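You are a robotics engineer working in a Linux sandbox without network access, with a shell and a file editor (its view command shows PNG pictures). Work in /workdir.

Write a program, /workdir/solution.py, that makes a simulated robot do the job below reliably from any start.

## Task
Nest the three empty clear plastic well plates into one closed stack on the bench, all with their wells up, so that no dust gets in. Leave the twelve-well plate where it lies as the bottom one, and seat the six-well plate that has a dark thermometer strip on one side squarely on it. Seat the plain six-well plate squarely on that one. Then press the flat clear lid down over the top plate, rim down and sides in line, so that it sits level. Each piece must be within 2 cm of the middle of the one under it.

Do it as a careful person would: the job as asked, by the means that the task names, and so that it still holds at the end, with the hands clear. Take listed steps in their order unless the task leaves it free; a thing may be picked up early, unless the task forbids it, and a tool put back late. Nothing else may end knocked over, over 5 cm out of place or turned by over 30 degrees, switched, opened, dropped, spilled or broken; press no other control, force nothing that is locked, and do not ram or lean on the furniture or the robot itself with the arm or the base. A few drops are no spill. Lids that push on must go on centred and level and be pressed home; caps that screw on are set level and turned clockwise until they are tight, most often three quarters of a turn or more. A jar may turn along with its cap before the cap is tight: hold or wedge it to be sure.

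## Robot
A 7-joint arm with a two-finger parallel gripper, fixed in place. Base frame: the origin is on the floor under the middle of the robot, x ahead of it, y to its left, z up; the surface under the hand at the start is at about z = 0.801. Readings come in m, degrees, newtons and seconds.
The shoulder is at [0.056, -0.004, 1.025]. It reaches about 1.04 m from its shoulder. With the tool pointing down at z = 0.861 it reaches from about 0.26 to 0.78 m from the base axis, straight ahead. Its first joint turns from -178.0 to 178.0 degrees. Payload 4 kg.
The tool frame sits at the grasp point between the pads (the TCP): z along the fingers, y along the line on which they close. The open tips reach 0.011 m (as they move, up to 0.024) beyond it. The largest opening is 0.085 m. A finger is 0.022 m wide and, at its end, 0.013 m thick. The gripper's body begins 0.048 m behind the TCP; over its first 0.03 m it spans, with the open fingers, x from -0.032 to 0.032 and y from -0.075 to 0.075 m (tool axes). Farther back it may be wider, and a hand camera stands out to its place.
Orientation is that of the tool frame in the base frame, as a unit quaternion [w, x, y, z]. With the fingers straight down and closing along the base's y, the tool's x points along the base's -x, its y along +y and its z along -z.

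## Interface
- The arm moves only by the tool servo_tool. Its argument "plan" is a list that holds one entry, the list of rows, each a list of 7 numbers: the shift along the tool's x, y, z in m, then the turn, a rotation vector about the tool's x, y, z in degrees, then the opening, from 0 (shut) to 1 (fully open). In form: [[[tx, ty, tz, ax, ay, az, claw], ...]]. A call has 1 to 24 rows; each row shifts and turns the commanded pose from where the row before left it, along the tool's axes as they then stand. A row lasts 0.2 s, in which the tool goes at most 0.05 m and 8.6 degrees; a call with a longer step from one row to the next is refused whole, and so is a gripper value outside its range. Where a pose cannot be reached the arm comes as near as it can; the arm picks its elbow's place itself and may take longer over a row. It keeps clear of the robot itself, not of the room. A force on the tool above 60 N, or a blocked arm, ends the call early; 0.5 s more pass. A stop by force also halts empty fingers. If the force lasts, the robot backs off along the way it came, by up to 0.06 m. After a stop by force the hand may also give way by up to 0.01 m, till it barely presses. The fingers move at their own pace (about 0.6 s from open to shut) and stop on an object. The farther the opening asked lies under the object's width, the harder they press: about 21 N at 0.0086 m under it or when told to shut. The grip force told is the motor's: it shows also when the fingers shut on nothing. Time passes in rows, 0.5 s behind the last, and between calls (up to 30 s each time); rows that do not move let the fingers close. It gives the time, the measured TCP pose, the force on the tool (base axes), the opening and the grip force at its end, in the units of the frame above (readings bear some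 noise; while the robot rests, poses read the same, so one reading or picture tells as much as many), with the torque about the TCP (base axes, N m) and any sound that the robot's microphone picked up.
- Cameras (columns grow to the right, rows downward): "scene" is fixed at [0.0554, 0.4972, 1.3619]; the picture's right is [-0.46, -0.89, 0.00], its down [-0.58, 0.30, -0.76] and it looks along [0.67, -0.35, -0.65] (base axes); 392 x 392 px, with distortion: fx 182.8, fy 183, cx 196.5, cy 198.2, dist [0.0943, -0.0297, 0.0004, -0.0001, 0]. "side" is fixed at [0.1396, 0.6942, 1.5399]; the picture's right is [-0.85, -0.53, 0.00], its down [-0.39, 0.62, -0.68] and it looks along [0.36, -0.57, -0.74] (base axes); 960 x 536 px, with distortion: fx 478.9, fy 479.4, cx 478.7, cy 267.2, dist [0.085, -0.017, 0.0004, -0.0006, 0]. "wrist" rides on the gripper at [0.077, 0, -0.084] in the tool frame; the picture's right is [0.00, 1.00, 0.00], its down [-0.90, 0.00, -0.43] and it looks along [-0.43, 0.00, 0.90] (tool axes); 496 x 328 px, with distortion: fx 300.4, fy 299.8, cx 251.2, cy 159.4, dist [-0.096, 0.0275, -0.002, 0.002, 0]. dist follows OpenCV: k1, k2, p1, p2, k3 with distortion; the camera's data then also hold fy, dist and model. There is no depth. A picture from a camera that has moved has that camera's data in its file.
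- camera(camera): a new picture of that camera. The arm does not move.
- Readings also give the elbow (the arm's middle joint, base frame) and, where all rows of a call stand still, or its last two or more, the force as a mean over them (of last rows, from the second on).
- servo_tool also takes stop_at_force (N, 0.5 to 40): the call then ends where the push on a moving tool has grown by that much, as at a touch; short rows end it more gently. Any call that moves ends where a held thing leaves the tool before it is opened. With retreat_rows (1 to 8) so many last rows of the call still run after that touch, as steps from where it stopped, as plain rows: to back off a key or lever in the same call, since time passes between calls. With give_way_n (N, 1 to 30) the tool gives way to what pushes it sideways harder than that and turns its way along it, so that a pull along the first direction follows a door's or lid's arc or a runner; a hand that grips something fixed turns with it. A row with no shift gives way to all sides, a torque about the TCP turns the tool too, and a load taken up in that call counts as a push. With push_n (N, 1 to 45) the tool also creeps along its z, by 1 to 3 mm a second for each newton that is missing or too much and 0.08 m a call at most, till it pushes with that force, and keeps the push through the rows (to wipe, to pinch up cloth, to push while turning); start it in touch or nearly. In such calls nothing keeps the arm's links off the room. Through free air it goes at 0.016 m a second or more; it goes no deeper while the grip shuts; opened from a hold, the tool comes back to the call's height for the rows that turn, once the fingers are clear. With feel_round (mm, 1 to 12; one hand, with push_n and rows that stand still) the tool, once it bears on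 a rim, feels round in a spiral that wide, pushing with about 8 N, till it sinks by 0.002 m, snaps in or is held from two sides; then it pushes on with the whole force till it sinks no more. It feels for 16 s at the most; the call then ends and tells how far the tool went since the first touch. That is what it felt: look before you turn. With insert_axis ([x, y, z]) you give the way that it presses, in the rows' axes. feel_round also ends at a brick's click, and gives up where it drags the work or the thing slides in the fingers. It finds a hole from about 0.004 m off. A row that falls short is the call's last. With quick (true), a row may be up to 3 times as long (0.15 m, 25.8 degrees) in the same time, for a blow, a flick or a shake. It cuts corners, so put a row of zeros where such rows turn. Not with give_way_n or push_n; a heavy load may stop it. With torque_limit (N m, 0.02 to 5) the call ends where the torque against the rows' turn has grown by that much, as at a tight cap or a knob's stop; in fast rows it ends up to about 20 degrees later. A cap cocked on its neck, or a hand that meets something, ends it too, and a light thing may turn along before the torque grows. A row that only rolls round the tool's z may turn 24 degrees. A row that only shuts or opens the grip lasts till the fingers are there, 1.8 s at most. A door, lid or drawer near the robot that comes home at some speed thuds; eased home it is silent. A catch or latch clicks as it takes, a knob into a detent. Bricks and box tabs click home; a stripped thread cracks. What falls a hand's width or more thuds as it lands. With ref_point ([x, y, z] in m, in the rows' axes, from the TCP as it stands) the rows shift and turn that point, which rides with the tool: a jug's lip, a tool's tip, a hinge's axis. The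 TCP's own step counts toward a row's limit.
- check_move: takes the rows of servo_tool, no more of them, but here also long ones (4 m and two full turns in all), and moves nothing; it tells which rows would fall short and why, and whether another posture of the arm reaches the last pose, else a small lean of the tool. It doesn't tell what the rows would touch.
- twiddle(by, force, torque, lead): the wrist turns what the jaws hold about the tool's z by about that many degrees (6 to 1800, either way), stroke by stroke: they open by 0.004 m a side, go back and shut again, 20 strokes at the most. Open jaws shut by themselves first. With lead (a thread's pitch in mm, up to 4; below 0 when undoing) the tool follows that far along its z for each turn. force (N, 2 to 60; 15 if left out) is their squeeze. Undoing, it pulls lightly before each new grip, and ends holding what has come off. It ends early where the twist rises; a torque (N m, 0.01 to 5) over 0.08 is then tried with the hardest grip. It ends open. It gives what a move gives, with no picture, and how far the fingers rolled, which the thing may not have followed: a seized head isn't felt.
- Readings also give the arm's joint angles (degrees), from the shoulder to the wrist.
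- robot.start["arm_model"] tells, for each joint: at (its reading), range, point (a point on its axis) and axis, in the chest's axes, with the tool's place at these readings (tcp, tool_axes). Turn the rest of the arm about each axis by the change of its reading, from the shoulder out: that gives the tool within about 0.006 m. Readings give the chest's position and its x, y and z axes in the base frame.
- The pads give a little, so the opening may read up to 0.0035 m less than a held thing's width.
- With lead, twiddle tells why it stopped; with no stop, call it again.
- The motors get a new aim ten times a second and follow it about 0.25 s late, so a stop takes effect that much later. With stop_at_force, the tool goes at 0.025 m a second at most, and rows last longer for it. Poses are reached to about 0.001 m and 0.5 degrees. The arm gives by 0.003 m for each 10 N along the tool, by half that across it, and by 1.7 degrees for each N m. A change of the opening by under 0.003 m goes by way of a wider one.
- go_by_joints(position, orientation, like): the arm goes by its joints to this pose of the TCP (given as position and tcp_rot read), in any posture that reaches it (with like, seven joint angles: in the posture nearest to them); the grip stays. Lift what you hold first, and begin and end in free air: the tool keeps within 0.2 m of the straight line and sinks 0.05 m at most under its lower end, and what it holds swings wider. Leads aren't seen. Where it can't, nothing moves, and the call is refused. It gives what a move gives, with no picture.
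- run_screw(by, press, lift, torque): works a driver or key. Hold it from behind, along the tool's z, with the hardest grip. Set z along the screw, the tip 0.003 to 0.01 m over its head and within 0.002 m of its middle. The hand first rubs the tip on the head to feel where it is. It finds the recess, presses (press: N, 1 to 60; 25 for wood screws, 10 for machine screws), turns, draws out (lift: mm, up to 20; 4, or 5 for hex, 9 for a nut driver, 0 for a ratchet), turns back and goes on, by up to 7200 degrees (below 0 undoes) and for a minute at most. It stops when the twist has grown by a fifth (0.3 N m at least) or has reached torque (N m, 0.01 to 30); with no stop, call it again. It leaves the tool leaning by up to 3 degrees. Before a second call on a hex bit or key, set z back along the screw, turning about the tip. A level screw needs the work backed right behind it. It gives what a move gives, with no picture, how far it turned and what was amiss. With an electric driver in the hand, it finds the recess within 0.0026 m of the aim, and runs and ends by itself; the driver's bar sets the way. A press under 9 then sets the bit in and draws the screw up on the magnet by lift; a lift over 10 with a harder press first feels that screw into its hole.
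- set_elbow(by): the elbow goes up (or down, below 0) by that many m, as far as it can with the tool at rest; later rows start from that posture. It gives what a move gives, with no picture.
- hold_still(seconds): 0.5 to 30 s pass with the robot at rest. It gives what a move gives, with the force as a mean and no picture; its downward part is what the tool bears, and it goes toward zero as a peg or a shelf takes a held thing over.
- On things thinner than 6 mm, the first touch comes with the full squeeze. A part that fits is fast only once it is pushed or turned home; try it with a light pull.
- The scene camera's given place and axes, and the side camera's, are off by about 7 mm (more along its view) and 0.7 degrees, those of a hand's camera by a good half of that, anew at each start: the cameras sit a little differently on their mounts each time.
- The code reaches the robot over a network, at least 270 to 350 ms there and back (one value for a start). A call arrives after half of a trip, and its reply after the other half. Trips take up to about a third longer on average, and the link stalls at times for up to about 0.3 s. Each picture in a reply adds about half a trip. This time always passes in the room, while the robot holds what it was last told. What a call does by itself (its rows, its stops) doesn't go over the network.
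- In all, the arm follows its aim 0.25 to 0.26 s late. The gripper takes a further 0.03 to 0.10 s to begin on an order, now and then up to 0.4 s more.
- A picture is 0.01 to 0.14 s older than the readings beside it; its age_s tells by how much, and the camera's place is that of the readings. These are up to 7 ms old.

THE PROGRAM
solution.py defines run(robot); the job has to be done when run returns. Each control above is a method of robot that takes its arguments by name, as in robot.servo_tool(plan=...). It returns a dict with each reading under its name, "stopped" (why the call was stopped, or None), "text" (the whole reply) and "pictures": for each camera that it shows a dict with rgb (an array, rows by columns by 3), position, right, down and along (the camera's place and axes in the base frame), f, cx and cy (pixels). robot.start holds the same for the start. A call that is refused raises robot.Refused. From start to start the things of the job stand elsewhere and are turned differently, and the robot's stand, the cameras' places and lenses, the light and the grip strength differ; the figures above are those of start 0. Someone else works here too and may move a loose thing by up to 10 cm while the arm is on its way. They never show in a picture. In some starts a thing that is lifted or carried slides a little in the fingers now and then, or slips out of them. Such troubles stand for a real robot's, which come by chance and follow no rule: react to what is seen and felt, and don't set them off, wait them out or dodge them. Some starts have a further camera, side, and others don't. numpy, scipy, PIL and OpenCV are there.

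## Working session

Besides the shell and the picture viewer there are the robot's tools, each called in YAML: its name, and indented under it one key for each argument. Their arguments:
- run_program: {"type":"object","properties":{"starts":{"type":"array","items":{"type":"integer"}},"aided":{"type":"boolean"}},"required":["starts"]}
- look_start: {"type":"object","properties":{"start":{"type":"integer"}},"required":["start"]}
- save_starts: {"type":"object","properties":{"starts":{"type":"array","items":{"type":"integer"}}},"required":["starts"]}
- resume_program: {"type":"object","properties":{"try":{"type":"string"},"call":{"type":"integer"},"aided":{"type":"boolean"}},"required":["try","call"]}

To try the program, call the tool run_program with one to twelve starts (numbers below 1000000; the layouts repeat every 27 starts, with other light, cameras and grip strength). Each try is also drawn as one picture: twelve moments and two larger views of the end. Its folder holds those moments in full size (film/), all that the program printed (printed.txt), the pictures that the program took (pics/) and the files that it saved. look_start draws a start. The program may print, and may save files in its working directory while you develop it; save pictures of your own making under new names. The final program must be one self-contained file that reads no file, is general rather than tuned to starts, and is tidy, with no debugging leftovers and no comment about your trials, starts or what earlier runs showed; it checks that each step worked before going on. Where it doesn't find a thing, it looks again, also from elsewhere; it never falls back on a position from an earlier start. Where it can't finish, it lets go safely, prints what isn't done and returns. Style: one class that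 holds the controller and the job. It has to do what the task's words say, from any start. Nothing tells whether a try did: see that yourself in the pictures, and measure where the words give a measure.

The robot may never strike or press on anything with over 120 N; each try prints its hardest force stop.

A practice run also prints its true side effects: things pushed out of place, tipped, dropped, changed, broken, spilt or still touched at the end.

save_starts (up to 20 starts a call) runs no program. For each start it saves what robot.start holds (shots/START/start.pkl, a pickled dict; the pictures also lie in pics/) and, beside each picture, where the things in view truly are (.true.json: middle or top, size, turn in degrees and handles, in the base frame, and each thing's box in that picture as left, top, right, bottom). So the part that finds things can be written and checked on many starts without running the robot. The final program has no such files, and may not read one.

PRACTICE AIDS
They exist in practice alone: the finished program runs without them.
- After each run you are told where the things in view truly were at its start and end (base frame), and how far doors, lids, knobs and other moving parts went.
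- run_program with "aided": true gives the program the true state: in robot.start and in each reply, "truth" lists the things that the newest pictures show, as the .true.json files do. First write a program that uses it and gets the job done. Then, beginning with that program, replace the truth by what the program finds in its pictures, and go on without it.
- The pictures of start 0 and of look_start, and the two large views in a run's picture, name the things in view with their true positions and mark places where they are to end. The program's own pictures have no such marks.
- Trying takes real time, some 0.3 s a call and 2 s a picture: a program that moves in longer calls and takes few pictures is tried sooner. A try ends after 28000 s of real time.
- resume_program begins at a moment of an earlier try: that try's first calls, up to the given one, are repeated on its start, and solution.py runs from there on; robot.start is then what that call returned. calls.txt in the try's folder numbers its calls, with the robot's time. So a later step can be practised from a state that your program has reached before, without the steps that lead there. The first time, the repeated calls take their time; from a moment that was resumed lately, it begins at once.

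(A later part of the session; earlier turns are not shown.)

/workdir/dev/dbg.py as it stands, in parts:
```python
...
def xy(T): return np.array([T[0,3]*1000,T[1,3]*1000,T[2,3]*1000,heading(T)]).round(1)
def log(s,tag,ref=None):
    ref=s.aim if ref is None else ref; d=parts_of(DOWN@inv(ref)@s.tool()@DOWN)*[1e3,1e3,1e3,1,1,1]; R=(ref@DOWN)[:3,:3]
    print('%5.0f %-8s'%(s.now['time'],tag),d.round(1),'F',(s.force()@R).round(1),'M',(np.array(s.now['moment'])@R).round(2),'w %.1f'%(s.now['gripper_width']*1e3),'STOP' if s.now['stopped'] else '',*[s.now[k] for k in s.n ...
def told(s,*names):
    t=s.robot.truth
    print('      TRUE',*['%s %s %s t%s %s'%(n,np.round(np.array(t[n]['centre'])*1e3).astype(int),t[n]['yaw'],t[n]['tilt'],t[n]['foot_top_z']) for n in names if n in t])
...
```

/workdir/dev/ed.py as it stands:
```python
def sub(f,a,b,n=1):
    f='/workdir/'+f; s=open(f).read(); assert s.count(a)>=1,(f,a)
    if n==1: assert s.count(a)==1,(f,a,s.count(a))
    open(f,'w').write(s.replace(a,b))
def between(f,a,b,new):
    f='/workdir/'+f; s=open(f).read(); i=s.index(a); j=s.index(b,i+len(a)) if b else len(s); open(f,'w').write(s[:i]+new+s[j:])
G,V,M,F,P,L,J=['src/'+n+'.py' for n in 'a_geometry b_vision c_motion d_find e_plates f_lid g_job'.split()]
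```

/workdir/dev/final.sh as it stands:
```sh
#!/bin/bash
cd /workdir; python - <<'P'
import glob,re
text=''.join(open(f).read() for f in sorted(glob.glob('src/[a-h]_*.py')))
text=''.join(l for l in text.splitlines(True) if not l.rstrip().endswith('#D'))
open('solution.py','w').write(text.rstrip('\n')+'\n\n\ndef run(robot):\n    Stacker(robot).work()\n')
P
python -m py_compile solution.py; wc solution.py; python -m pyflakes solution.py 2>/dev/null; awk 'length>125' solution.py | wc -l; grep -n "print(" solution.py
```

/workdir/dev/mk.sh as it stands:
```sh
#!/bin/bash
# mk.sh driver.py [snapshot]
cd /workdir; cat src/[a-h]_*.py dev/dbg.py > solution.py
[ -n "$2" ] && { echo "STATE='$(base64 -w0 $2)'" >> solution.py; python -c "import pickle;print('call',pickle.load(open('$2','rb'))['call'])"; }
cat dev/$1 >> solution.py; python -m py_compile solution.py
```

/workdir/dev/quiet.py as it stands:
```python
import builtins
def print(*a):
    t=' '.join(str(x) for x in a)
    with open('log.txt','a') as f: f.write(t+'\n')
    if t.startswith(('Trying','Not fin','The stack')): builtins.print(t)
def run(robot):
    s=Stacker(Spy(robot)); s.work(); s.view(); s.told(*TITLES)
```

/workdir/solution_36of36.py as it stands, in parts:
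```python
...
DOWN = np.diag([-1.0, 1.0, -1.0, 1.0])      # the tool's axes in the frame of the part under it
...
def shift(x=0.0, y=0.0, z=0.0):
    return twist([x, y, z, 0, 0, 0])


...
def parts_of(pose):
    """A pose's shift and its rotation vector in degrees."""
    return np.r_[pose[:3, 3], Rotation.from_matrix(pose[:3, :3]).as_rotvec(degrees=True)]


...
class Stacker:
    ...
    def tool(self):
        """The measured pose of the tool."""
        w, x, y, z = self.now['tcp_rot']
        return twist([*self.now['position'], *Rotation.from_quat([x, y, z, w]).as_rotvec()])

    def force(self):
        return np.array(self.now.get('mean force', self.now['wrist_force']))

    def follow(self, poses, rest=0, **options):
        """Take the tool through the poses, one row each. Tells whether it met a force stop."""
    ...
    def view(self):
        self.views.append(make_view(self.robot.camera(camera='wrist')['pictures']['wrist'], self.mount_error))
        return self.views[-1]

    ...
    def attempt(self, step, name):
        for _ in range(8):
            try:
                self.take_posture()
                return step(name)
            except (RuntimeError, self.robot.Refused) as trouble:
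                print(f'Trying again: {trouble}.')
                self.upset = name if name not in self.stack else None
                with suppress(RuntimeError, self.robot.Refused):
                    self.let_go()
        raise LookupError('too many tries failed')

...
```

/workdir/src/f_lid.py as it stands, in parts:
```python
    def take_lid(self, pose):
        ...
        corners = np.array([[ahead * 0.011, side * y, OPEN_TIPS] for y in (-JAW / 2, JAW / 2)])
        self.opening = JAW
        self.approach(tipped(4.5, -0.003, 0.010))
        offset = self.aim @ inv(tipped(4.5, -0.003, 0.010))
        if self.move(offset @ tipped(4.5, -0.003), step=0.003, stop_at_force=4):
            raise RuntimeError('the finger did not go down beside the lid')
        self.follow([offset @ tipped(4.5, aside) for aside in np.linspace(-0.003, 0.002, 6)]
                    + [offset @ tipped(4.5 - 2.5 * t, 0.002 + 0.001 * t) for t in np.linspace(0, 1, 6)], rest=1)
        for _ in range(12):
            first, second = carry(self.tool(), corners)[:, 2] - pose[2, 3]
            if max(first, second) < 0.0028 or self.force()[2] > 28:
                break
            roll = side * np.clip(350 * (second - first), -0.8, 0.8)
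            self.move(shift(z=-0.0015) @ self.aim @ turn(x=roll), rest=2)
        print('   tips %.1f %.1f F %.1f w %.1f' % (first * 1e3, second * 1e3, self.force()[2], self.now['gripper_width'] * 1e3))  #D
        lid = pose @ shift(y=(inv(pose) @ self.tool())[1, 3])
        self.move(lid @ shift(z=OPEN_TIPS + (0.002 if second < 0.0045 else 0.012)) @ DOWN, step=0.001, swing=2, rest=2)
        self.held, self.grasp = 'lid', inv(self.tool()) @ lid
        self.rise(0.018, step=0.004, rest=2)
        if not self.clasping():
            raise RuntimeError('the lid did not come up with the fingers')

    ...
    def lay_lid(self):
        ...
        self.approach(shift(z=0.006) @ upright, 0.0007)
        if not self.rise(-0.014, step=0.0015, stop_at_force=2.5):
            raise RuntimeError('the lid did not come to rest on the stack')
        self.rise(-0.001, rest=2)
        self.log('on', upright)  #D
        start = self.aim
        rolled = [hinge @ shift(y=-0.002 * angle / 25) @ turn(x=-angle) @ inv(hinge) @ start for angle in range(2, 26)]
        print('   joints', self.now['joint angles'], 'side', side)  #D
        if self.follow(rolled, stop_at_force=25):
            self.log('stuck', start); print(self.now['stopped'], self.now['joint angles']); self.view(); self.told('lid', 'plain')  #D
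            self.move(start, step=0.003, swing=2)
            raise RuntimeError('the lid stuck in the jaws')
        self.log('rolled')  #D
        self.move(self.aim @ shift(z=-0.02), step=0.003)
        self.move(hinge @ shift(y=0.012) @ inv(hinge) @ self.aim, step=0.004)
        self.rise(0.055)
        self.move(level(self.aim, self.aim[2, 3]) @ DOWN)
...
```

run_program:
  starts: [161,188,215]
  aided: true

```text
start 161: the program ran to its end; ended at 335 s after 169 calls; force stops 0; side effects: none; picture: runs/061_start161/film.png
truly, at the start (base frame, m): six-well plate with thermometer strip middle [0.493, 0.421, 0.81], turned 10.0 degrees; twelve-well plate middle [0.525, 0.009, 0.81], turned 60.0 degrees; six-well plate middle [0.66, 0.123, 0.81], turned -24.0 degrees; well plate lid middle [0.697, -0.083, 0.805], turned -4.0 degrees
truly, at the end (base frame, m): six-well plate with thermometer strip middle [0.531, 0.012, 0.828], turned -120.0 degrees; twelve-well plate middle [0.531, 0.012, 0.81], turned 60.0 degrees; six-well plate middle [0.531, 0.012, 0.846], turned -120.0 degrees; well plate lid middle [0.532, 0.012, 0.854], turned -120.0 degrees; labeller power switch middle [0.657, 0.231, 0.839], turned to 60.0 degrees (shut 0.0, open 60.0); reset button middle [0.631, 0.258, 0.834], slid to -0.0 (shut 0.0, open 0.004); feed button middle [0.604, 0.284, 0.834], slid to -0.0 (shut 0.0, open 0.004); apply button middle [0.578, 0.311, 0.834], slid to -0.0 (shut 0.0, open 0.004)
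truly, parts that move: apply button slides from 0 (shut) to 4 (open) mm: -0 at the start, -0 to -0 on the way, -0 at the end; feed button slides from 0 (shut) to 4 (open) mm: -0 at the start, -0 to -0 on the way, -0 at the end; print head lever turns from 0 (shut) to 85 (open) degrees: -0 at the start, -0 to -0 on the way, -0 at the end; reset button slides from 0 (shut) to 4 (open) mm: -0 at the start, -0 to -0 on the way, -0 at the end; labeller power switch turns from 0 (shut) to 60 (open) degrees: 60 at the start, 60 to 60 on the way, 60 at the end; printer cover turns from 0 (shut) to 165 (open) degrees: -0 at the start, -0 to -0 on the way, -0 at the end; read button slides from 0 (shut) to 4 (open) mm: -0 at the start, -0 to -0 on the way, -0 at the end; liner rewind knob turns from 0 (shut) to 360 (open) degrees: 0 at the start, 0 to 0 on the way, 0 at the end
Trying again: the move was stopped: stopped in row 17: the held thing left the tool; the commanded pose is now the measured one.
Trying again: the lid stuck in the jaws.
The stack is closed.

start 188: the program ran to its end; ended at 419 s after 231 calls; force stops 0; side effects: none; picture: runs/061_start188/film.png
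truly, at the start (base frame, m): six-well plate with thermometer strip middle [0.493, 0.421, 0.81], turned 10.0 degrees; twelve-well plate middle [0.525, 0.009, 0.81], turned 60.0 degrees; six-well plate middle [0.66, 0.123, 0.81], turned -24.0 degrees; well plate lid middle [0.697, -0.083, 0.805], turned -4.0 degrees; labeller power switch middle [0.657, 0.231, 0.839], turned to 60.0 degrees (shut 0.0, open 60.0); reset button middle [0.631, 0.258, 0.834], slid to -0.0 (shut 0.0, open 0.004); feed button middle [0.604, 0.284, 0.834], slid to -0.0 (shut 0.0, open 0.004); apply button middle [0.578, 0.311, 0.834], slid to -0.0 (shut 0.0, open 0.004)
truly, at the end (base frame, m): six-well plate with thermometer strip middle [0.536, 0.011, 0.828], turned -119.0 degrees; twelve-well plate middle [0.536, 0.011, 0.81], turned 61.0 degrees; six-well plate middle [0.537, 0.011, 0.846], turned -119.0 degrees; well plate lid middle [0.537, 0.012, 0.854], turned -119.0 degrees; labeller power switch middle [0.657, 0.231, 0.839], turned to 60.0 degrees (shut 0.0, open 60.0); reset button middle [0.631, 0.258, 0.834], slid to -0.0 (shut 0.0, open 0.004); feed button middle [0.604, 0.284, 0.834], slid to -0.0 (shut 0.0, open 0.004); apply button middle [0.578, 0.311, 0.834], slid to -0.0 (shut 0.0, open 0.004)
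truly, parts that move: labeller power switch turns from 0 (shut) to 60 (open) degrees: 60 at the start, 60 to 60 on the way, 60 at the end; reset button slides from 0 (shut) to 4 (open) mm: -0 at the start, -0 to -0 on the way, -0 at the end; feed button slides from 0 (shut) to 4 (open) mm: -0 at the start, -0 to -0 on the way, -0 at the end; apply button slides from 0 (shut) to 4 (open) mm: -0 at the start, -0 to -0 on the way, -0 at the end; print head lever turns from 0 (shut) to 85 (open) degrees: -0 at the start, -0 to -0 on the way, -0 at the end; printer cover turns from 0 (shut) to 165 (open) degrees: -0 at the start, -0 to -0 on the way, -0 at the end; liner rewind knob turns from 0 (shut) to 360 (open) degrees: 0 at the start, 0 to 0 on the way, 0 at the end; ribbon supply knob turns from 0 (shut) to 360 (open) degrees: 0 at the start, 0 to 0 on the way, 0 at the end
Trying again: the move was stopped: stopped in row 18: the held thing left the tool; the commanded pose is now the measured one.
Trying again: the lid did not come up with the fingers.
Trying again: the lid stuck in the jaws.
Trying again: the lid stuck in the jaws.
Trying again: the lid stuck in the jaws.
The stack is closed.

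start 215: the program ran to its end; ended at 272 s after 140 calls; force stops 0; side effects: none; picture: runs/061_start215/film.png
truly, at the start (base frame, m): six-well plate with thermometer strip middle [0.493, 0.421, 0.81], turned 10.0 degrees; twelve-well plate middle [0.525, 0.009, 0.81], turned 60.0 degrees; six-well plate middle [0.66, 0.123, 0.81], turned -24.0 degrees; well plate lid middle [0.697, -0.083, 0.805], turned -4.0 degrees; apply button middle [0.578, 0.311, 0.834], slid to -0.0 (shut 0.0, open 0.004); feed button middle [0.604, 0.284, 0.834], slid to -0.0 (shut 0.0, open 0.004); reset button middle [0.631, 0.258, 0.834], slid to -0.0 (shut 0.0, open 0.004); labeller power switch middle [0.657, 0.231, 0.839], turned to 60.0 degrees (shut 0.0, open 60.0); printer cover middle [0.679, 0.485, 1.012], turned to -0.0 degrees (shut 0.0, open 165.0); print head lever middle [0.535, 0.595, 0.994], turned to -0.0 degrees (shut 0.0, open 85.0); ribbon supply knob middle [0.676, 0.562, 1.054], turned to 0.0 degrees (shut 0.0, open 360.0); liner rewind knob middle [0.71, 0.528, 0.916], turned to 0.0 degrees (shut 0.0, open 360.0); ribbon take-up knob middle [0.608, 0.626, 1.053], turned to 0.0 degrees (shut 0.0, open 360.0); label reel middle [0.765, 0.494, 1.012], turned -45.0 degrees; print head middle [0.596, 0.643, 0.961], slid to -0.0 (shut 0.0, open 0.01)
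truly, at the end (base frame, m): six-well plate with thermometer strip middle [0.529, 0.001, 0.828], turned -120.0 degrees; twelve-well plate middle [0.529, 0.001, 0.81], turned 60.0 degrees; six-well plate middle [0.529, 0.001, 0.846], turned -120.0 degrees; well plate lid middle [0.531, 0.001, 0.854], turned -120.0 degrees; labeller power switch middle [0.657, 0.231, 0.839], turned to 60.0 degrees (shut 0.0, open 60.0); reset button middle [0.631, 0.258, 0.834], slid to -0.0 (shut 0.0, open 0.004); feed button middle [0.604, 0.284, 0.834], slid to -0.0 (shut 0.0, open 0.004); apply button middle [0.578, 0.311, 0.834], slid to -0.0 (shut 0.0, open 0.004)
truly, parts that move: apply button slides from 0 (shut) to 4 (open) mm: -0 at the start, -0 to -0 on the way, -0 at the end; feed button slides from 0 (shut) to 4 (open) mm: -0 at the start, -0 to -0 on the way, -0 at the end; reset button slides from 0 (shut) to 4 (open) mm: -0 at the start, -0 to -0 on the way, -0 at the end; labeller power switch turns from 0 (shut) to 60 (open) degrees: 60 at the start, 60 to 60 on the way, 60 at the end; printer cover turns from 0 (shut) to 165 (open) degrees: -0 at the start, -0 to -0 on the way, -0 at the end; print head lever turns from 0 (shut) to 85 (open) degrees: -0 at the start, -0 to -0 on the way, -0 at the end; ribbon supply knob turns from 0 (shut) to 360 (open) degrees: 0 at the start, 0 to 0 on the way, 0 at the end; liner rewind knob turns from 0 (shut) to 360 (open) degrees: 0 at the start, 0 to 0 on the way, 0 at the end
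The stack is closed.
```

```bash
cd /workdir; for s in 161 188 215; do echo "=== $s"; sed -n '/stacked plain/,$p' runs/061_start$s/log.txt | grep -v inspect | cut -c1-230; done
```

```text
=== 161
== stacked plain 203.7
   tips 2.2 2.6 F 8.9 w 86.1
   grasp 0.68 [  1.11   0.73 -16.06  -0.15   0.48   0.01]
  254 on       [-0.5  0.1 -0.   0.   0.1  0. ] F [0.2 0.2 1.9] M [-0.11  0.11  0.  ] w 86.1 
   joints [1.1, 30.6, -1.7, 100.2, 1.7, 49.3, 56.3] side 3
  257 stuck    [ 0.3 -1.5  2.5 12.2  0.7  0.1] F [ 0.4 -2.4  5.1] M [-0.11  0.13  0.03] w 86.1 STOP
stopped in row 13: the force on the tool changed by as much as was asked; the commanded pose now lies on the row's line, as far along as the tool got [10.0, 25.3, 3.9, 111.4, 10.0, 33.8, 45.8]
      TRUE lid [512  16 864] -119.0 t14 [0.845, 0.882] plain [526  12 846] -120.0 t0 [0.836, 0.857]
Trying again: the lid stuck in the jaws.
   at 260.2 [ 511.3   16.7  872.  -120.1] 0.0861
      TRUE strip [526  12 828] -120.0 t0 [0.818, 0.838] plain [526  12 846] -120.0 t0 [0.836, 0.857] lid [511  16 861] -120.0 t2 [0.853, 0.869]
   grasp 0.70 [  0.97   0.88 -16.01   0.12   2.21   0.03]
  274 on       [-0.1 -0.6  0.   0.1  0.1  0.1] F [-0.2 -0.1  0. ] M [0.   0.01 0.02] w 86.1 
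   joints [2.3, 31.3, -1.3, 98.9, 3.1, 51.0, 54.4] side 3
  280 rolled   [ 0.9 -1.2  0.1 -0.3 -0.3 -0.2] F [0.6 0.7 0.2] M [0.01 0.03 0.04] w 85.3 
      TRUE lid [510  15 860] -118.0 t7 [0.846, 0.874] plain [529  11 846] -120.0 t0 [0.836, 0.857]
   proud 2.1 
   proud 1.8 
      TRUE lid [532  12 854] -120.0 t0 [0.849, 0.859] plain [531  12 846] -120.0 t0 [0.836, 0.857]
== stacked lid 330.5
The stack is closed.
      TRUE twelve [531  12 810] 60.0 t0 [0.8, 0.82] strip [531  12 828] -120.0 t0 [0.818, 0.838] plain [531  12 846] -120.0 t0 [0.836, 0.857] lid [532  12 854] -120.0 t0 [0.849, 0.859]
=== 188
== stacked plain 161.5
   tips 5.1 5.4 F 25.2 w 86.4
Trying again: the move was stopped: stopped in row 18: the held thing left the tool; the commanded pose is now the measured one.
   at 202.6 [696.1 -84.  819.7  -3.6] 0.085
      TRUE strip [523  11 828] -119.0 t0 [0.818, 0.838] plain [524  11 846] -119.0 t0 [0.836, 0.857] lid [698 -86 805] -4.0 t0 [0.8, 0.81]
   tips 5.1 5.6 F 23.7 w 86.3
Trying again: the lid did not come up with the fingers.
   at 249.6 [695.7 -89.9 840.   -3.8] 0.085
      TRUE strip [523  11 828] -119.0 t0 [0.818, 0.838] plain [524  11 846] -119.0 t0 [0.836, 0.857] lid [695 -92 805] -3.0 t0 [0.8, 0.81]
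   tips 2.7 2.7 F 10.1 w 86.2
   grasp 0.67 [  0.03   0.62 -16.22  -0.38  -0.06  -0.2 ]
  303 on       [-0.  -0.3 -0.2  0.   0.2  0.2] F [-0.5  0.   1.9] M [ 0.01  0.03 -0.01] w 86.2 
   joints [-2.6, 30.3, -6.2, 101.2, 4.1, 48.3, 55.6] side 3
  306 stuck    [-0.6 -1.9  2.  11.3  0.  -0. ] F [ 0.4 -0.7  2.1] M [-0.08  0.02 -0.02] w 86.2 STOP
stopped in row 13: the force on the tool changed by as much as was asked; the commanded pose now lies on the row's line, as far along as the tool got [5.7, 25.3, -0.8, 111.4, 11.9, 34.2, 45.1]
      TRUE lid [510  15 863] -119.0 t13 [0.845, 0.881] plain [527  12 846] -120.0 t0 [0.836, 0.857]
Trying again: the lid stuck in the jaws.
   at 308.5 [ 509.6   14.6  872.1 -119.1] 0.0862
      TRUE strip [527  12 828] -120.0 t0 [0.818, 0.838] plain [527  12 846] -120.0 t0 [0.836, 0.857] lid [509  14 861] -119.0 t1 [0.855, 0.868]
   grasp 0.68 [ -0.     0.78 -15.84  -0.05   0.22  -0.18]
  324 on       [-0.8 -0.2 -0.2  0.   0.2 -0. ] F [0.2 0.  1.7] M [-0.05  0.12  0.  ] w 86.2 
   joints [-2.4, 31.0, -6.5, 99.9, 4.6, 49.3, 54.5] side 3
  327 stuck    [ 0.6 -1.   3.  13.1  0.6 -0.2] F [ 1.4 -0.8  2.7] M [-0.09  0.16  0.03] w 86.2 STOP
stopped in row 14: the force on the tool changed by as much as was asked; the commanded pose now lies on the row's line, as far along as the tool got [7.2, 25.1, 0.2, 112.1, 14.0, 32.7, 42.3]
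      TRUE lid [514  15 864] -119.0 t15 [0.845, 0.883] plain [529  11 847] -119.0 t0 [0.836, 0.857]
Trying again: the lid stuck in the jaws.
   at 329.8 [ 513.    16.7  871.4 -119.3] 0.0862
      TRUE strip [529  11 828] -120.0 t0 [0.818, 0.838] plain [529  11 846] -119.0 t0 [0.836, 0.857] lid [513  16 861] -119.0 t3 [0.853, 0.869]
   grasp 0.74 [ -0.21   0.91 -15.64   0.38   2.09  -0.17]
  343 on       [ 1.1 -0.1 -0.5  0.3  0.3 -0.2] F [-0.6 -0.   2.3] M [-0.    0.02  0.02] w 86.2 
   joints [-1.5, 31.8, -6.0, 98.4, 5.8, 51.2, 53.2] side 3
  347 stuck    [-0.5 -0.9  3.7 12.   0.8 -0.3] F [ 1.2 -1.1  1.9] M [-0.09  0.08  0.02] w 86.2 STOP
stopped in row 14: the force on the tool changed by as much as was asked; the commanded pose now lies on the row's line, as far along as the tool got [6.6, 26.2, -0.7, 109.4, 14.1, 36.4, 42.5]
      TRUE lid [516  13 864] -119.0 t15 [0.844, 0.883] plain [533  11 846] -120.0 t0 [0.836, 0.857]
Trying again: the lid stuck in the jaws.
   at 349.6 [ 514.9   12.9  871.9 -119.6] 0.0862
      TRUE strip [533  11 828] -120.0 t0 [0.818, 0.838] plain [533  11 846] -119.0 t0 [0.836, 0.857] lid [515  12 861] -120.0 t3 [0.853, 0.869]
   grasp 0.67 [ -0.4    0.94 -16.13   1.92   3.29  -0.31]
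  360 on       [-0.2 -0.1 -0.2  0.3  0.1 -0. ] F [ 0.2 -0.2  2.1] M [-0.    0.02  0.01] w 86.2 
   joints [-1.2, 33.4, -6.2, 95.4, 6.3, 54.6, 52.9] side 3
  366 rolled   [ 0.2 -0.4 -1.1 -0.3  0.2  0.2] F [ 0.  -0.9 -0.5] M [ 0.    0.04 -0.01] w 85.1 
      TRUE lid [517  13 860] -117.0 t7 [0.847, 0.874] plain [535  11 846] -119.0 t0 [0.836, 0.857]
   proud 1.9 
   proud 1.6 
      TRUE lid [537  12 854] -119.0 t0 [0.849, 0.859] plain [537  11 846] -119.0 t0 [0.836, 0.857]
== stacked lid 414.8
The stack is closed.
      TRUE twelve [536  11 810] 61.0 t0 [0.8, 0.82] strip [536  11 828] -119.0 t0 [0.818, 0.838] plain [537  11 846] -119.0 t0 [0.836, 0.857] lid [537  12 854] -119.0 t0 [0.849, 0.859]
=== 215
== stacked plain 144.1
   tips 2.6 2.0 F 12.7 w 86.1
   grasp 0.80 [  1.99  -0.58 -15.28  -0.97   0.65   0.1 ]
  212 on       [-0.8  0.3  1.   0.   0.1 -0.1] F [-0.   0.1  1.5] M [-0.04  0.13 -0.04] w 86.1 
   joints [-0.9, 30.7, -3.2, 100.1, 3.6, 48.8, 55.6] side 3
  218 rolled   [-0.2  0.8  1.8  0.6  0.3 -0.1] F [-1.1  3.1  2.6] M [0.21 0.02 0.01] w 85.1 
      TRUE lid [516   3 861] -120.0 t7 [0.847, 0.874] plain [528   1 846] -120.0 t0 [0.836, 0.857]
   proud 2.1 
   proud 1.8 
      TRUE lid [531   1 854] -120.0 t0 [0.849, 0.859] plain [529   1 846] -120.0 t0 [0.836, 0.857]
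== stacked lid 267.6
The stack is closed.
      TRUE twelve [529   1 810] 60.0 t0 [0.8, 0.82] strip [529   1 828] -120.0 t0 [0.818, 0.838] plain [529   1 846] -120.0 t0 [0.836, 0.857] lid [531   1 854] -120.0 t0 [0.849, 0.859]
```

```bash
cd /workdir; python - <<'E'
import glob,re
rows=[]
for f in sorted(glob.glob('runs/0[456]*/log.txt'))+sorted(glob.glob('runs/04*/printed.txt')):
    L=open(f).read().splitlines()
    n=int(re.search(r'start(\d+)',f).group(1))
    for i,l in enumerate(L):
        if l.strip().startswith('tips'):
            t=l.split()
            out=next((x for x in L[i+1:] if x.startswith('Trying') or 'rolled' in x),'?')
            rows.append((n%27,n,float(t[1]),float(t[2]),float(t[4]),float(t[6]),'ok' if 'rolled' in out else out[14:50]))
rows.sort()
print(len(rows))
import itertools
for k,g in itertools.groupby(rows,key=lambda r:r[0]):
    print(k,' | '.join('%.1f/%.1f F%.0f w%.1f %s'%(r[2],r[3],r[4],r[5],'' if r[6]=='ok' else r[6][4:26]) for r in g))
E
grep -B6 -A6 "lid stuck" runs/038_start19/printed.txt | cut -c1-170
```

```text
50
1 1.7/1.6 F21 w86.1  | 1.9/2.1 F11 w85.8  | 2.3/2.5 F12 w86.0  | 2.5/1.9 F20 w86.2  | 2.7/2.3 F19 w86.1  | 2.8/2.5 F18 w86.0  | 2.9/3.3 F28 w84.7 lid did not come up wi | 2.0/1.6 F18 w86.0 
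3 1.8/1.6 F18 w85.8  | 2.1/1.9 F18 w85.8  | 2.3/2.6 F11 w85.8  | 2.3/3.0 F20 w85.8 lid did not come up wi | 2.5/1.9 F16 w86.0  | 2.7/2.1 F17 w86.0  | 2.7/2.7 F16 w85.8  | 2.7/2.8 F12 w86.0  | 3.7/3.9 F21 w85.8 lid did not come up wi | 1.7/2.2 F9 w86.0  | 2.4/2.5 F11 w86.0 
5 1.9/1.7 F12 w86.3 
6 1.9/1.7 F17 w86.1 
7 2.4/2.5 F12 w86.0 
8 2.7/2.5 F12 w86.0 
10 2.2/2.6 F10 w85.9 
12 2.4/2.4 F11 w85.8 
13 2.6/2.8 F19 w86.1 
14 2.4/2.4 F19 w86.0 
15 2.8/2.6 F19 w85.9 
16 2.2/2.4 F10 w86.2 
17 1.9/2.0 F14 w86.0 
18 2.7/2.0 F17 w86.0  | 2.6/2.0 F12 w86.2 
19 2.4/2.8 F10 w86.0 
20 2.8/2.3 F18 w85.9  | 2.3/2.4 F10 w86.2  | 2.5/2.3 F10 w86.3 
21 2.8/2.5 F14 w86.0 
22 2.1/2.1 F10 w86.1  | 2.5/2.7 F17 w85.9 
23 2.3/2.0 F17 w86.0 
24 2.6/2.3 F17 w86.0 
25 2.8/2.1 F16 w85.9 
26 2.6/2.5 F10 w86.0  | 5.0/5.4 F25 w85.9 lid did not come up wi | 2.1/2.2 F12 w85.8 lid stuck in the jaws. | 2.2/2.6 F9 w86.1 lid stuck in the jaws. | 2.7/2.7 F10 w86.2 lid stuck in the jaws. | 5.1/5.4 F25 w86.4 move was stopped: stop | 5.1/5.6 F24 w86.3 lid did not come up wi | 2.6/2.0 F13 w86.1 
== stacked plain 165.1
   inspect lid 0.91 [669.  -80.  800.   44.6] t0
   tips 2.5 2.7 F 18.6 w 85.9
   inspect plain 0.61 [526.8 117.4 836.  140.2] t0
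   grasp 0.60 [  0.22  -0.42 -12.88  -1.37   0.2    0.25]
  219 on       [ 0.3 -0.6  3.3 -0.1  0.1  0.3] F [0.4 0.3 0.1] M [-0.02  0.02 -0.02] w 85.9 
Trying again: the lid stuck in the jaws.
   at 224.5 [514.3 110.9 872.  139.9] 0.0859
      TRUE strip [530 117 828] -40.0 t0 [0.818, 0.838] plain [530 117 846] 140.0 t0 [0.836, 0.857] lid [514 111 861] -40.0 t1 [0.855, 0.868]
   inspect plain 0.58 [529.8 117.7 836.  140.3] t0
   grasp 0.52 [  0.52   0.64 -16.02  -0.88   1.21   0.22]
  237 on       [ 1.1 -0.5 -0.3  0.2  0.1 -0. ] F [-0.8 -0.4  2.1] M [ 0.08  0.16 -0.01] w 85.9 
Trying again: the lid stuck in the jaws.
   at 242.6 [519.6 110.5 872.1 140.2] 0.0859
      TRUE strip [533 118 828] -40.0 t0 [0.818, 0.838] plain [533 118 846] 140.0 t0 [0.836, 0.857] lid [519 111 861] -39.0 t3 [0.853, 0.869]
   inspect plain 0.61 [532.7 119.  836.  140.2] t0
   grasp 0.55 [  0.24   0.55 -16.54  -2.05   3.26   0.26]
  258 on       [-1.   0.5 -0.1 -0.3  0.   0. ] F [ 0.4 -0.8  2.5] M [-0.    0.06 -0.01] w 85.9 
  263 rolled   [-0.1 -0.6  1.  -0.  -0.   0.3] F [-0.2 -0.6  0.9] M [-0.02 -0.03 -0.03] w 85.3 
```

```bash
cd /workdir; cat > /tmp/e3.py <<'E'
exec(open('dev/ed.py').read())
sub(L,"if self.follow(rolled, stop_at_force=25):","if self.follow(rolled, stop_at_force=38):")
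sub(J,"for _ in range(8):","for _ in range(12):")
sub(L,"""            if max(first, second) < 0.0028 or self.force()[2] > 28:
""","""            self.log('tips %.1f %.1f' % (first * 1e3, second * 1e3))  #D
            if max(first, second) < 0.0028 or self.force()[2] > 28:
""")
sub(L,"""        lid = pose @ shift(y=(inv(pose) @ self.tool())[1, 3])
""","""        self.view(); self.told('lid'); print('   seen', xy(pose), 'tool', parts_of(inv(pose) @ self.tool() @ DOWN) * [1e3, 1e3, 1e3, 1, 1, 1], ahead, side)  #D
        lid = pose @ shift(y=(inv(pose) @ self.tool())[1, 3])
""")
E
python /tmp/e3.py; dev/mk.sh quiet.py
```

```text
(no output)
```

run_program:
  starts: [188,242,269,296]
  aided: true

```text
start 188: the program ran to its end; ended at 291 s after 158 calls; force stops 0; side effects: none; picture: runs/062_start188/film.png
truly, at the start (base frame, m): six-well plate with thermometer strip middle [0.493, 0.421, 0.81], turned 10.0 degrees; twelve-well plate middle [0.525, 0.009, 0.81], turned 60.0 degrees; six-well plate middle [0.66, 0.123, 0.81], turned -24.0 degrees; well plate lid middle [0.697, -0.083, 0.805], turned -4.0 degrees; labeller power switch middle [0.657, 0.231, 0.839], turned to 60.0 degrees (shut 0.0, open 60.0); reset button middle [0.631, 0.258, 0.834], slid to -0.0 (shut 0.0, open 0.004); feed button middle [0.604, 0.284, 0.834], slid to -0.0 (shut 0.0, open 0.004); apply button middle [0.578, 0.311, 0.834], slid to -0.0 (shut 0.0, open 0.004)
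truly, at the end (base frame, m): six-well plate with thermometer strip middle [0.528, 0.003, 0.828], turned -119.0 degrees; twelve-well plate middle [0.528, 0.003, 0.81], turned 61.0 degrees; six-well plate middle [0.528, 0.003, 0.846], turned -119.0 degrees; well plate lid middle [0.529, 0.003, 0.854], turned -119.0 degrees; labeller power switch middle [0.657, 0.231, 0.839], turned to 60.0 degrees (shut 0.0, open 60.0); reset button middle [0.631, 0.258, 0.834], slid to -0.0 (shut 0.0, open 0.004); feed button middle [0.604, 0.284, 0.834], slid to -0.0 (shut 0.0, open 0.004); apply button middle [0.578, 0.311, 0.834], slid to -0.0 (shut 0.0, open 0.004)
truly, parts that move: labeller power switch turns from 0 (shut) to 60 (open) degrees: 60 at the start, 60 to 60 on the way, 60 at the end; reset button slides from 0 (shut) to 4 (open) mm: -0 at the start, -0 to -0 on the way, -0 at the end; feed button slides from 0 (shut) to 4 (open) mm: -0 at the start, -0 to -0 on the way, -0 at the end; apply button slides from 0 (shut) to 4 (open) mm: -0 at the start, -0 to -0 on the way, -0 at the end; print head lever turns from 0 (shut) to 85 (open) degrees: -0 at the start, -0 to -0 on the way, -0 at the end; printer cover turns from 0 (shut) to 165 (open) degrees: -0 at the start, -0 to -0 on the way, -0 at the end; liner rewind knob turns from 0 (shut) to 360 (open) degrees: 0 at the start, 0 to 0 on the way, 0 at the end; ribbon supply knob turns from 0 (shut) to 360 (open) degrees: 0 at the start, 0 to 0 on the way, 0 at the end
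The stack is closed.

start 242: the program ran to its end; ended at 274 s after 148 calls; force stops 0; side effects: none; picture: runs/062_start242/film.png
truly, at the start (base frame, m): six-well plate with thermometer strip middle [0.493, 0.421, 0.81], turned 10.0 degrees; twelve-well plate middle [0.525, 0.009, 0.81], turned 60.0 degrees; six-well plate middle [0.66, 0.123, 0.81], turned -24.0 degrees; well plate lid middle [0.697, -0.083, 0.805], turned -4.0 degrees; labeller power switch middle [0.657, 0.231, 0.839], turned to 60.0 degrees (shut 0.0, open 60.0); reset button middle [0.631, 0.258, 0.834], slid to -0.0 (shut 0.0, open 0.004); feed button middle [0.604, 0.284, 0.834], slid to -0.0 (shut 0.0, open 0.004); apply button middle [0.578, 0.311, 0.834], slid to -0.0 (shut 0.0, open 0.004)
truly, at the end (base frame, m): six-well plate with thermometer strip middle [0.526, 0.008, 0.828], turned -119.0 degrees; twelve-well plate middle [0.526, 0.008, 0.81], turned 61.0 degrees; six-well plate middle [0.527, 0.008, 0.846], turned -119.0 degrees; well plate lid middle [0.527, 0.008, 0.854], turned -119.0 degrees; labeller power switch middle [0.657, 0.231, 0.839], turned to 60.0 degrees (shut 0.0, open 60.0); reset button middle [0.631, 0.258, 0.834], slid to -0.0 (shut 0.0, open 0.004); feed button middle [0.604, 0.284, 0.834], slid to -0.0 (shut 0.0, open 0.004); apply button middle [0.578, 0.311, 0.834], slid to -0.0 (shut 0.0, open 0.004)
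truly, parts that move: labeller power switch turns from 0 (shut) to 60 (open) degrees: 60 at the start, 60 to 60 on the way, 60 at the end; reset button slides from 0 (shut) to 4 (open) mm: -0 at the start, -0 to -0 on the way, -0 at the end; feed button slides from 0 (shut) to 4 (open) mm: -0 at the start, -0 to -0 on the way, -0 at the end; apply button slides from 0 (shut) to 4 (open) mm: -0 at the start, -0 to -0 on the way, -0 at the end; print head lever turns from 0 (shut) to 85 (open) degrees: -0 at the start, -0 to -0 on the way, -0 at the end; printer cover turns from 0 (shut) to 165 (open) degrees: -0 at the start, -0 to -0 on the way, -0 at the end; read button slides from 0 (shut) to 4 (open) mm: -0 at the start, -0 to -0 on the way, -0 at the end; liner rewind knob turns from 0 (shut) to 360 (open) degrees: 0 at the start, 0 to 0 on the way, 0 at the end
The stack is closed.

start 269: the program ran to its end; ended at 308 s after 157 calls; force stops 0; side effects: none; picture: runs/062_start269/film.png
truly, at the start (base frame, m): six-well plate with thermometer strip middle [0.493, 0.421, 0.81], turned 10.0 degrees; twelve-well plate middle [0.525, 0.009, 0.81], turned 60.0 degrees; six-well plate middle [0.66, 0.123, 0.81], turned -24.0 degrees; well plate lid middle [0.697, -0.083, 0.805], turned -4.0 degrees
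truly, at the end (base frame, m): six-well plate with thermometer strip middle [0.529, 0.01, 0.828], turned -120.0 degrees; twelve-well plate middle [0.529, 0.01, 0.81], turned 60.0 degrees; six-well plate middle [0.529, 0.01, 0.846], turned -120.0 degrees; well plate lid middle [0.53, 0.01, 0.854], turned -120.0 degrees; labeller power switch middle [0.657, 0.231, 0.839], turned to 60.0 degrees (shut 0.0, open 60.0); reset button middle [0.631, 0.258, 0.834], slid to -0.0 (shut 0.0, open 0.004); feed button middle [0.604, 0.284, 0.834], slid to -0.0 (shut 0.0, open 0.004); apply button middle [0.578, 0.311, 0.834], slid to -0.0 (shut 0.0, open 0.004)
truly, parts that move: apply button slides from 0 (shut) to 4 (open) mm: -0 at the start, -0 to -0 on the way, -0 at the end; feed button slides from 0 (shut) to 4 (open) mm: -0 at the start, -0 to -0 on the way, -0 at the end; print head lever turns from 0 (shut) to 85 (open) degrees: -0 at the start, -0 to -0 on the way, -0 at the end; reset button slides from 0 (shut) to 4 (open) mm: -0 at the start, -0 to -0 on the way, -0 at the end; labeller power switch turns from 0 (shut) to 60 (open) degrees: 60 at the start, 60 to 60 on the way, 60 at the end; printer cover turns from 0 (shut) to 165 (open) degrees: -0 at the start, -0 to -0 on the way, -0 at the end; read button slides from 0 (shut) to 4 (open) mm: -0 at the start, -0 to -0 on the way, -0 at the end; liner rewind knob turns from 0 (shut) to 360 (open) degrees: 0 at the start, 0 to 0 on the way, 0 at the end
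The stack is closed.

start 296: the program ran to its end; ended at 273 s after 149 calls; force stops 0; side effects: none; picture: runs/062_start296/film.png
truly, at the start (base frame, m): six-well plate with thermometer strip middle [0.493, 0.421, 0.81], turned 10.0 degrees; twelve-well plate middle [0.525, 0.009, 0.81], turned 60.0 degrees; six-well plate middle [0.66, 0.123, 0.81], turned -24.0 degrees; well plate lid middle [0.697, -0.083, 0.805], turned -4.0 degrees; apply button middle [0.578, 0.311, 0.834], slid to -0.0 (shut 0.0, open 0.004); feed button middle [0.604, 0.284, 0.834], slid to -0.0 (shut 0.0, open 0.004); reset button middle [0.631, 0.258, 0.834], slid to -0.0 (shut 0.0, open 0.004); labeller power switch middle [0.657, 0.231, 0.839], turned to 60.0 degrees (shut 0.0, open 60.0); printer cover middle [0.679, 0.485, 1.012], turned to -0.0 degrees (shut 0.0, open 165.0)
truly, at the end (base frame, m): six-well plate with thermometer strip middle [0.528, 0.0, 0.828], turned -120.0 degrees; twelve-well plate middle [0.528, 0.0, 0.81], turned 60.0 degrees; six-well plate middle [0.528, 0.0, 0.846], turned -120.0 degrees; well plate lid middle [0.529, 0.0, 0.854], turned -120.0 degrees; labeller power switch middle [0.657, 0.231, 0.839], turned to 60.0 degrees (shut 0.0, open 60.0); reset button middle [0.631, 0.258, 0.834], slid to -0.0 (shut 0.0, open 0.004); feed button middle [0.604, 0.284, 0.834], slid to -0.0 (shut 0.0, open 0.004); apply button middle [0.578, 0.311, 0.834], slid to -0.0 (shut 0.0, open 0.004)
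truly, parts that move: apply button slides from 0 (shut) to 4 (open) mm: -0 at the start, -0 to -0 on the way, -0 at the end; feed button slides from 0 (shut) to 4 (open) mm: -0 at the start, -0 to -0 on the way, -0 at the end; reset button slides from 0 (shut) to 4 (open) mm: -0 at the start, -0 to -0 on the way, -0 at the end; labeller power switch turns from 0 (shut) to 60 (open) degrees: 60 at the start, 60 to 60 on the way, 60 at the end; printer cover turns from 0 (shut) to 165 (open) degrees: -0 at the start, -0 to -0 on the way, -0 at the end; print head lever turns from 0 (shut) to 85 (open) degrees: -0 at the start, -0 to -0 on the way, -0 at the end; liner rewind knob turns from 0 (shut) to 360 (open) degrees: 0 at the start, 0 to 0 on the way, 0 at the end; ribbon supply knob turns from 0 (shut) to 360 (open) degrees: 0 at the start, 0 to 0 on the way, 0 at the end
The stack is closed.
```

```bash
cd /workdir; for s in 188 242 269 296; do echo "=== $s"; sed -n '/stacked plain/,/proud/p' runs/062_start$s/log.txt | grep -vE "inspect plain|joints|grasp|proud|stacked" | cut -c1-150; done
```

```text
=== 188
   inspect lid 0.81 [696.5 -82.7 800.  175.9] t0
  190 tips 3.9 6.9 [-0.8 -0.6 -0.1 -0.5 -0.1 -0.1] F [ 0.6 -0.1  2.1] M [-0.03  0.02 -0.  ] w 85.6 
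  192 tips 4.6 6.4 [-0.3 -0.2  1.4 -0.5 -0.2 -0.2] F [ 0.4 -0.4  3.1] M [-0.19 -0.    0.08] w 85.6 
  193 tips 4.7 5.9 [ 0.4 -0.2  2.7 -0.6 -0.3  0.1] F [0.7 0.4 4.6] M [-0.18  0.06  0.07] w 86.1 
  195 tips 4.6 5.4 [ 1.2 -0.   3.7 -0.8 -0.6 -0.2] F [0.2 0.4 7.3] M [-0.31  0.05 -0.03] w 86.1 
  196 tips 4.7 5.4 [ 1.9 -0.1  5.1 -1.  -0.3 -0.2] F [-0.  -0.2  9.8] M [-0.43  0.06  0.04] w 86.1 
  198 tips 5.1 5.4 [ 2.8 -0.6  6.6 -1.  -0.3 -0.1] F [ 0.1  0.4 10.6] M [-0.51  0.16 -0.04] w 86.1 
  199 tips 3.7 3.9 [ 3.  -0.5  6.7 -1.  -0.4  0.1] F [ 1.2  0.2 10.8] M [-0.32  0.12  0.04] w 86.1 
  200 tips 3.7 3.4 [ 3.3 -0.4  7.8 -0.7 -0.5 -0. ] F [ 2.1  0.3 11.9] M [-0.2   0.07  0.02] w 86.1 
  202 tips 3.7 3.1 [ 3.7 -0.4  9.2 -0.4 -0.6 -0.1] F [ 2.3  0.1 13.7] M [-0.09  0.12  0.01] w 86.1 
  203 tips 3.4 2.7 [ 3.9 -0.5 10.2 -0.1 -0.5 -0.1] F [-0.5 -0.4 18. ] M [-0.02  0.11  0.07] w 86.1 
  205 tips 1.9 1.8 [ 4.5 -0.4 10.5 -0.2 -1.  -0. ] F [ 0.6 -0.1 18.6] M [-0.01  0.08 -0.03] w 86.1 
   tips 1.9 1.8 F 18.2 w 86.1
      TRUE lid [699 -86 805] -4.0 t0 [0.8, 0.81]
   seen [696.5 -82.7 800.   -4.1] tool [ -1.79  -2.99  15.9    0.19 -14.94   0.55] 1.0 -1.0
  232 on       [-1.  -0.5  0.7 -0.1 -0.2 -0.1] F [ 0.1  0.2 -0.1] M [-0.    0.01  0.01] w 86.1 
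  238 rolled   [ 0.7  0.7  0.8 -0.2  0.1  0. ] F [ 0.1 -0.3 -0.8] M [-0.    0.04 -0.02] w 84.8 
      TRUE lid [508   4 860] -118.0 t7 [0.847, 0.874] plain [526   3 846] -119.0 t0 [0.836, 0.857]
=== 242
   inspect lid 0.69 [696.4 -83.3 800.  176. ] t0
  183 tips 3.3 6.7 [ 0.1 -1.3 -0.4 -0.4  0.4 -0.2] F [ 0.1 -0.5  1.9] M [-0.04  0.02 -0.01] w 85.6 
  184 tips 3.8 5.9 [ 0.3 -1.1  1.  -0.4 -0.1 -0.3] F [ 0.6 -0.2  3.7] M [-0.15  0.05  0.06] w 86.1 
  186 tips 4.0 5.7 [ 1.  -1.   2.4 -0.8  0.2  0. ] F [ 0.1 -0.2  5.9] M [-0.27  0.04 -0.01] w 86.1 
  187 tips 4.5 5.7 [ 1.5 -1.1  4.  -1.1  0.1 -0.1] F [ 0.7 -0.5  8.3] M [-0.38  0.1   0.08] w 86.1 
  189 tips 4.7 5.4 [ 2.  -1.1  5.5 -1.1 -0.1 -0.2] F [ 0.4 -0.  10.8] M [-0.42  0.13  0.07] w 86.1 
  190 tips 3.4 3.6 [ 2.4 -1.2  5.4 -1.  -0.2 -0.1] F [ 1.5 -0.7 10.8] M [-0.39  0.09  0.15] w 86.1 
  192 tips 2.9 2.6 [ 2.5 -1.3  6.1 -0.7 -0.2 -0. ] F [ 2.  -0.7 11.2] M [-0.24  0.05  0.1 ] w 86.1 
  193 tips 2.9 2.3 [ 2.9 -1.3  7.4 -0.4 -0.4 -0.2] F [ 1.5 -0.7 13. ] M [-0.15  0.1   0.05] w 86.1 
  194 tips 2.6 2.1 [ 3.3 -1.2  8.6 -0.3 -0.5 -0.2] F [ 0.9 -1.2 15.8] M [-0.09  0.04 -0.01] w 86.1 
   tips 2.6 2.1 F 15.6 w 86.1
      TRUE lid [699 -86 805] -3.0 t0 [0.8, 0.81]
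   seen [696.4 -83.3 800.   -4. ] tool [ -1.54  -3.1   16.4    0.4  -14.71   0.54] 1.0 -1.0
  215 on       [ 0.   0.7  0.9  0.2 -0.2 -0.2] F [0.2 0.3 2.2] M [ 0.12 -0.08 -0.  ] w 86.1 
  221 rolled   [-0.3  0.   3.4  0.2 -0.1  0. ] F [0.7 0.4 4.7] M [ 0.21  0.01 -0.03] w 85.7 
      TRUE lid [512   8 861] -119.0 t7 [0.847, 0.874] plain [526   7 846] -119.0 t0 [0.836, 0.857]
=== 269
   inspect lid 0.71 [ 676.7 -144.3  800.   173.9] t0
   inspect lid 0.75 [ 676.9 -144.6  800.   174. ] t0
  211 tips 3.5 6.5 [-0.5  0.2 -1.4  0.2  0.4 -0.2] F [-0.5  0.4  1.7] M [-0.07 -0.   -0.03] w 85.4 
  212 tips 3.5 6.1 [ 0.3  0.  -0.2 -0.3  0.2 -0.2] F [ 0.2 -0.6  2.9] M [-0.13 -0.    0.01] w 86.1 
  214 tips 4.4 5.7 [ 0.9  0.3  1.4 -0.2  0.4  0.1] F [0.8 0.1 4.2] M [-0.2   0.03  0.05] w 86.1 
  215 tips 4.4 5.7 [ 1.4  0.3  2.8 -0.6  0.   0. ] F [1.4 0.1 6. ] M [-0.27  0.09  0.05] w 86.1 
  217 tips 4.7 5.5 [ 2.1  0.3  4.3 -0.7  0.  -0. ] F [ 0.2 -0.1  9.9] M [-0.42  0.09  0.06] w 86.1 
  218 tips 4.9 5.4 [ 2.5  0.4  5.8 -0.8 -0.2  0.2] F [ 1.3  0.3 10.6] M [-0.46  0.12 -0.01] w 86.1 
  220 tips 3.4 3.2 [ 2.5  0.1  5.4 -0.5 -0.   0.1] F [ 1.7  0.3 10.8] M [-0.38  0.03  0.18] w 86.1 
  221 tips 3.2 2.5 [ 2.8  0.2  6.5 -0.1 -0.2  0.2] F [ 1.3 -0.6 13. ] M [-0.04  0.09 -0.01] w 86.1 
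  223 tips 2.8 1.9 [ 3.2  0.1  7.4  0.3 -0.4  0.2] F [ 2.2 -0.1 14.3] M [0.01 0.05 0.02] w 86.1 
   tips 2.8 1.9 F 14.4 w 86.1
      TRUE lid [ 678 -147  805] -5.0 t0 [0.8, 0.81]
   seen [ 676.9 -144.6  800.    -6. ] tool [ -1.12  -2.96  16.4    0.66 -14.93   0.65] 1.0 -1.0
  248 on       [ 0.6  0.  -3.4  0.   0.3 -0. ] F [-0.6  0.2  1.7] M [-0.03  0.07 -0.  ] w 86.0 
  254 rolled   [ 0.3  0.7  1.3  0.3 -0.4 -0.2] F [-1.3  2.   4.3] M [ 0.23 -0.03  0.02] w 85.0 
      TRUE lid [512   8 861] -119.0 t7 [0.847, 0.874] plain [526   9 846] -119.0 t0 [0.836, 0.857]
=== 296
   inspect lid 0.81 [696.  -83.1 800.  175.8] t0
  180 tips 3.6 6.6 [-0.8 -0.6 -0.2 -0.3  0.5 -0.2] F [ 0.6 -0.3  1.3] M [-0.02 -0.01 -0.04] w 85.6 
  181 tips 3.8 6.0 [-1.  -0.3  1.2 -0.5  0.4 -0.1] F [ 0.2 -0.3  3.7] M [-0.21  0.04  0.02] w 86.0 
  183 tips 4.1 5.7 [-0.3 -0.   2.5 -0.9  0.3 -0.1] F [ 0.1 -0.5  6.7] M [-0.29  0.07  0.03] w 85.8 
  184 tips 4.2 5.4 [ 0.3 -0.2  3.8 -1.1  0.2 -0.1] F [0.4 0.2 8. ] M [-0.34  0.09  0.03] w 86.1 
  185 tips 4.0 4.5 [ 1.  -0.1  4.7 -1.  -0.   0.2] F [ 1.2 -0.6  9.1] M [-0.39  0.12  0.05] w 86.1 
  187 tips 3.4 3.5 [ 1.3 -0.2  5.4 -0.9 -0.1  0.3] F [ 0.4 -0.5 10.5] M [-0.15  0.09  0.06] w 86.1 
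  188 tips 3.4 3.1 [ 1.7 -0.1  6.6 -0.6 -0.1  0.2] F [ 0.  -0.3 12.8] M [-0.02  0.09  0.02] w 86.1 
  190 tips 3.1 2.7 [ 2.2 -0.1  7.7 -0.4 -0.2  0.2] F [ 0.6  0.1 14.1] M [0.02 0.08 0.  ] w 86.1 
  191 tips 2.6 2.2 [ 2.4 -0.1  8.7 -0.3 -0.4  0.1] F [ 0.3  0.3 14.9] M [0.   0.04 0.02] w 86.1 
   tips 2.6 2.2 F 14.5 w 86.1
      TRUE lid [698 -85 805] -3.0 t0 [0.8, 0.81]
   seen [696.  -83.1 800.   -4.2] tool [ -1.84  -2.25  16.4    0.42 -14.59   0.7 ] 1.0 -1.0
  215 on       [-0.1  0.6  0.5 -0.1  0.1 -0. ] F [-0. -0.  2.] M [0.03 0.02 0.03] w 86.1 
  220 rolled   [-0.2  0.5 -0.8  0.1 -0.1 -0.2] F [ 0.6 -0.2 -0.1] M [0.02 0.03 0.01] w 85.5 
      TRUE lid [504  -5 860] -118.0 t8 [0.846, 0.874] plain [525   0 846] -119.0 t0 [0.836, 0.857]
```

```bash
cd /workdir; dev/final.sh; diff solution_36of36.py solution.py; grep -nE "truth|open\(|pickle|#D|\.log\(|told" solution.py; grep -n "#" solution.py | cut -c1-150; tail -22 solution.py
```

```text
 1095  6924 55928 solution.py
0
1072:                print(f'Trying again: {trouble}.')
1085:            print('The stack is closed.')
1088:            print(f'Not finished, since {trouble}. Not on the stack: {missing}.')
974c974
<         if self.follow(rolled, stop_at_force=25):
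---
>         if self.follow(rolled, stop_at_force=38):
1067c1067
<         for _ in range(8):
---
>         for _ in range(12):
161:    log, box = np.log(grey + 20), np.ones((9, 9), np.uint8)
22:NEST_RISE = 0.018           # from the foot of a plate to the foot of the one seated on it
26:OPEN_TIPS, SHUT_TIPS = 0.0116, 0.0242      # how far the fingertips reach beyond the tool's frame
27:REACH = 0.705               # from the shoulder, with the tool upright
28:NEAR = 0.55                 # from the shoulder; the hand may turn freely within it
29:GRID, CELL = 384, 0.002     # the search grid on the bench
30:DOWN = np.diag([-1.0, 1.0, -1.0, 1.0])      # the tool's axes in the frame of the part under it
33:PLANE = (0, 1, 5)                           # the freedoms of a part that lies flat
92:# ---- the parts' edges: rows of point, tangent and outward normal (zero if seen from all sides) ----
127:# ---- pictures ----
166:    view.paper = cv2.morphologyEx(cv2.medianBlur(view.smooth, 3), cv2.MORPH_CLOSE, box[:7, :7])     # without its print
167:    view.faint = 1 / (1 + ((view.paper - cv2.erode(view.smooth, box[:5, :5])) / 0.45) ** 4)         # away from print
182:# ---- fitting edges to pictures ----
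290:# ---- searching a whole picture ----
419:        shade = grey_opening(sample(view.smooth, band), 9)      # without the bright rims in front of it
426:        facing = side * camera[1] > 0.043                       # through the plate, the strip is much fainter
458:        self.hints = []             # (likeness, name, pose) from wide views, not yet looked at closely
459:        self.place = {}             # the last known pose of each part
460:        self.plain_darkness = 0.2   # how much of a strip the six-well plate taken for the plain one has shown
462:        self.held, self.grasp = None, None      # the part in the hand, and its pose in the tool's frame
463:        self.upset = None           # a part that may not lie flat after a mishap
464:        self.corners = cycle((0, 180))          # the corner of the stack at which a plate is hooked in
466:    # ---- moving ----
582:        self.travel(self.from_polar(0.32, bearing, 1.14, roll, 0, 0, 0))     # here the upper arm stands upright
598:    # ---- finding ----
784:    # ---- handling ----
993:        self.move(face @ shift(-0.002, 0, 0.013) @ upright, step=0.002, rest=1)     # rising, lest they pin the lid
1048:    # ---- the job ----
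                with suppress(RuntimeError, self.robot.Refused):
                    self.let_go()
        raise LookupError('too many tries failed')

    def work(self):
        try:
            self.attempt(self.calibrate, 'twelve')
            for name in ('strip', 'plain', 'lid'):
                self.attempt(self.add_lid if name == 'lid' else self.add_plate, name)
                self.stack.append(name)
                self.upset = None
            print('The stack is closed.')
        except (LookupError, RuntimeError, self.robot.Refused) as trouble:
            missing = ', '.join(TITLES[name] for name in TITLES if name not in self.stack)
            print(f'Not finished, since {trouble}. Not on the stack: {missing}.')
        with suppress(RuntimeError, self.robot.Refused):
            self.let_go()
            self.travel(self.from_polar(0.45, self.polar(self.aim)[1], 1.0, self.roll(), 0, 0, 0))


def run(robot):
    Stacker(robot).work()
```

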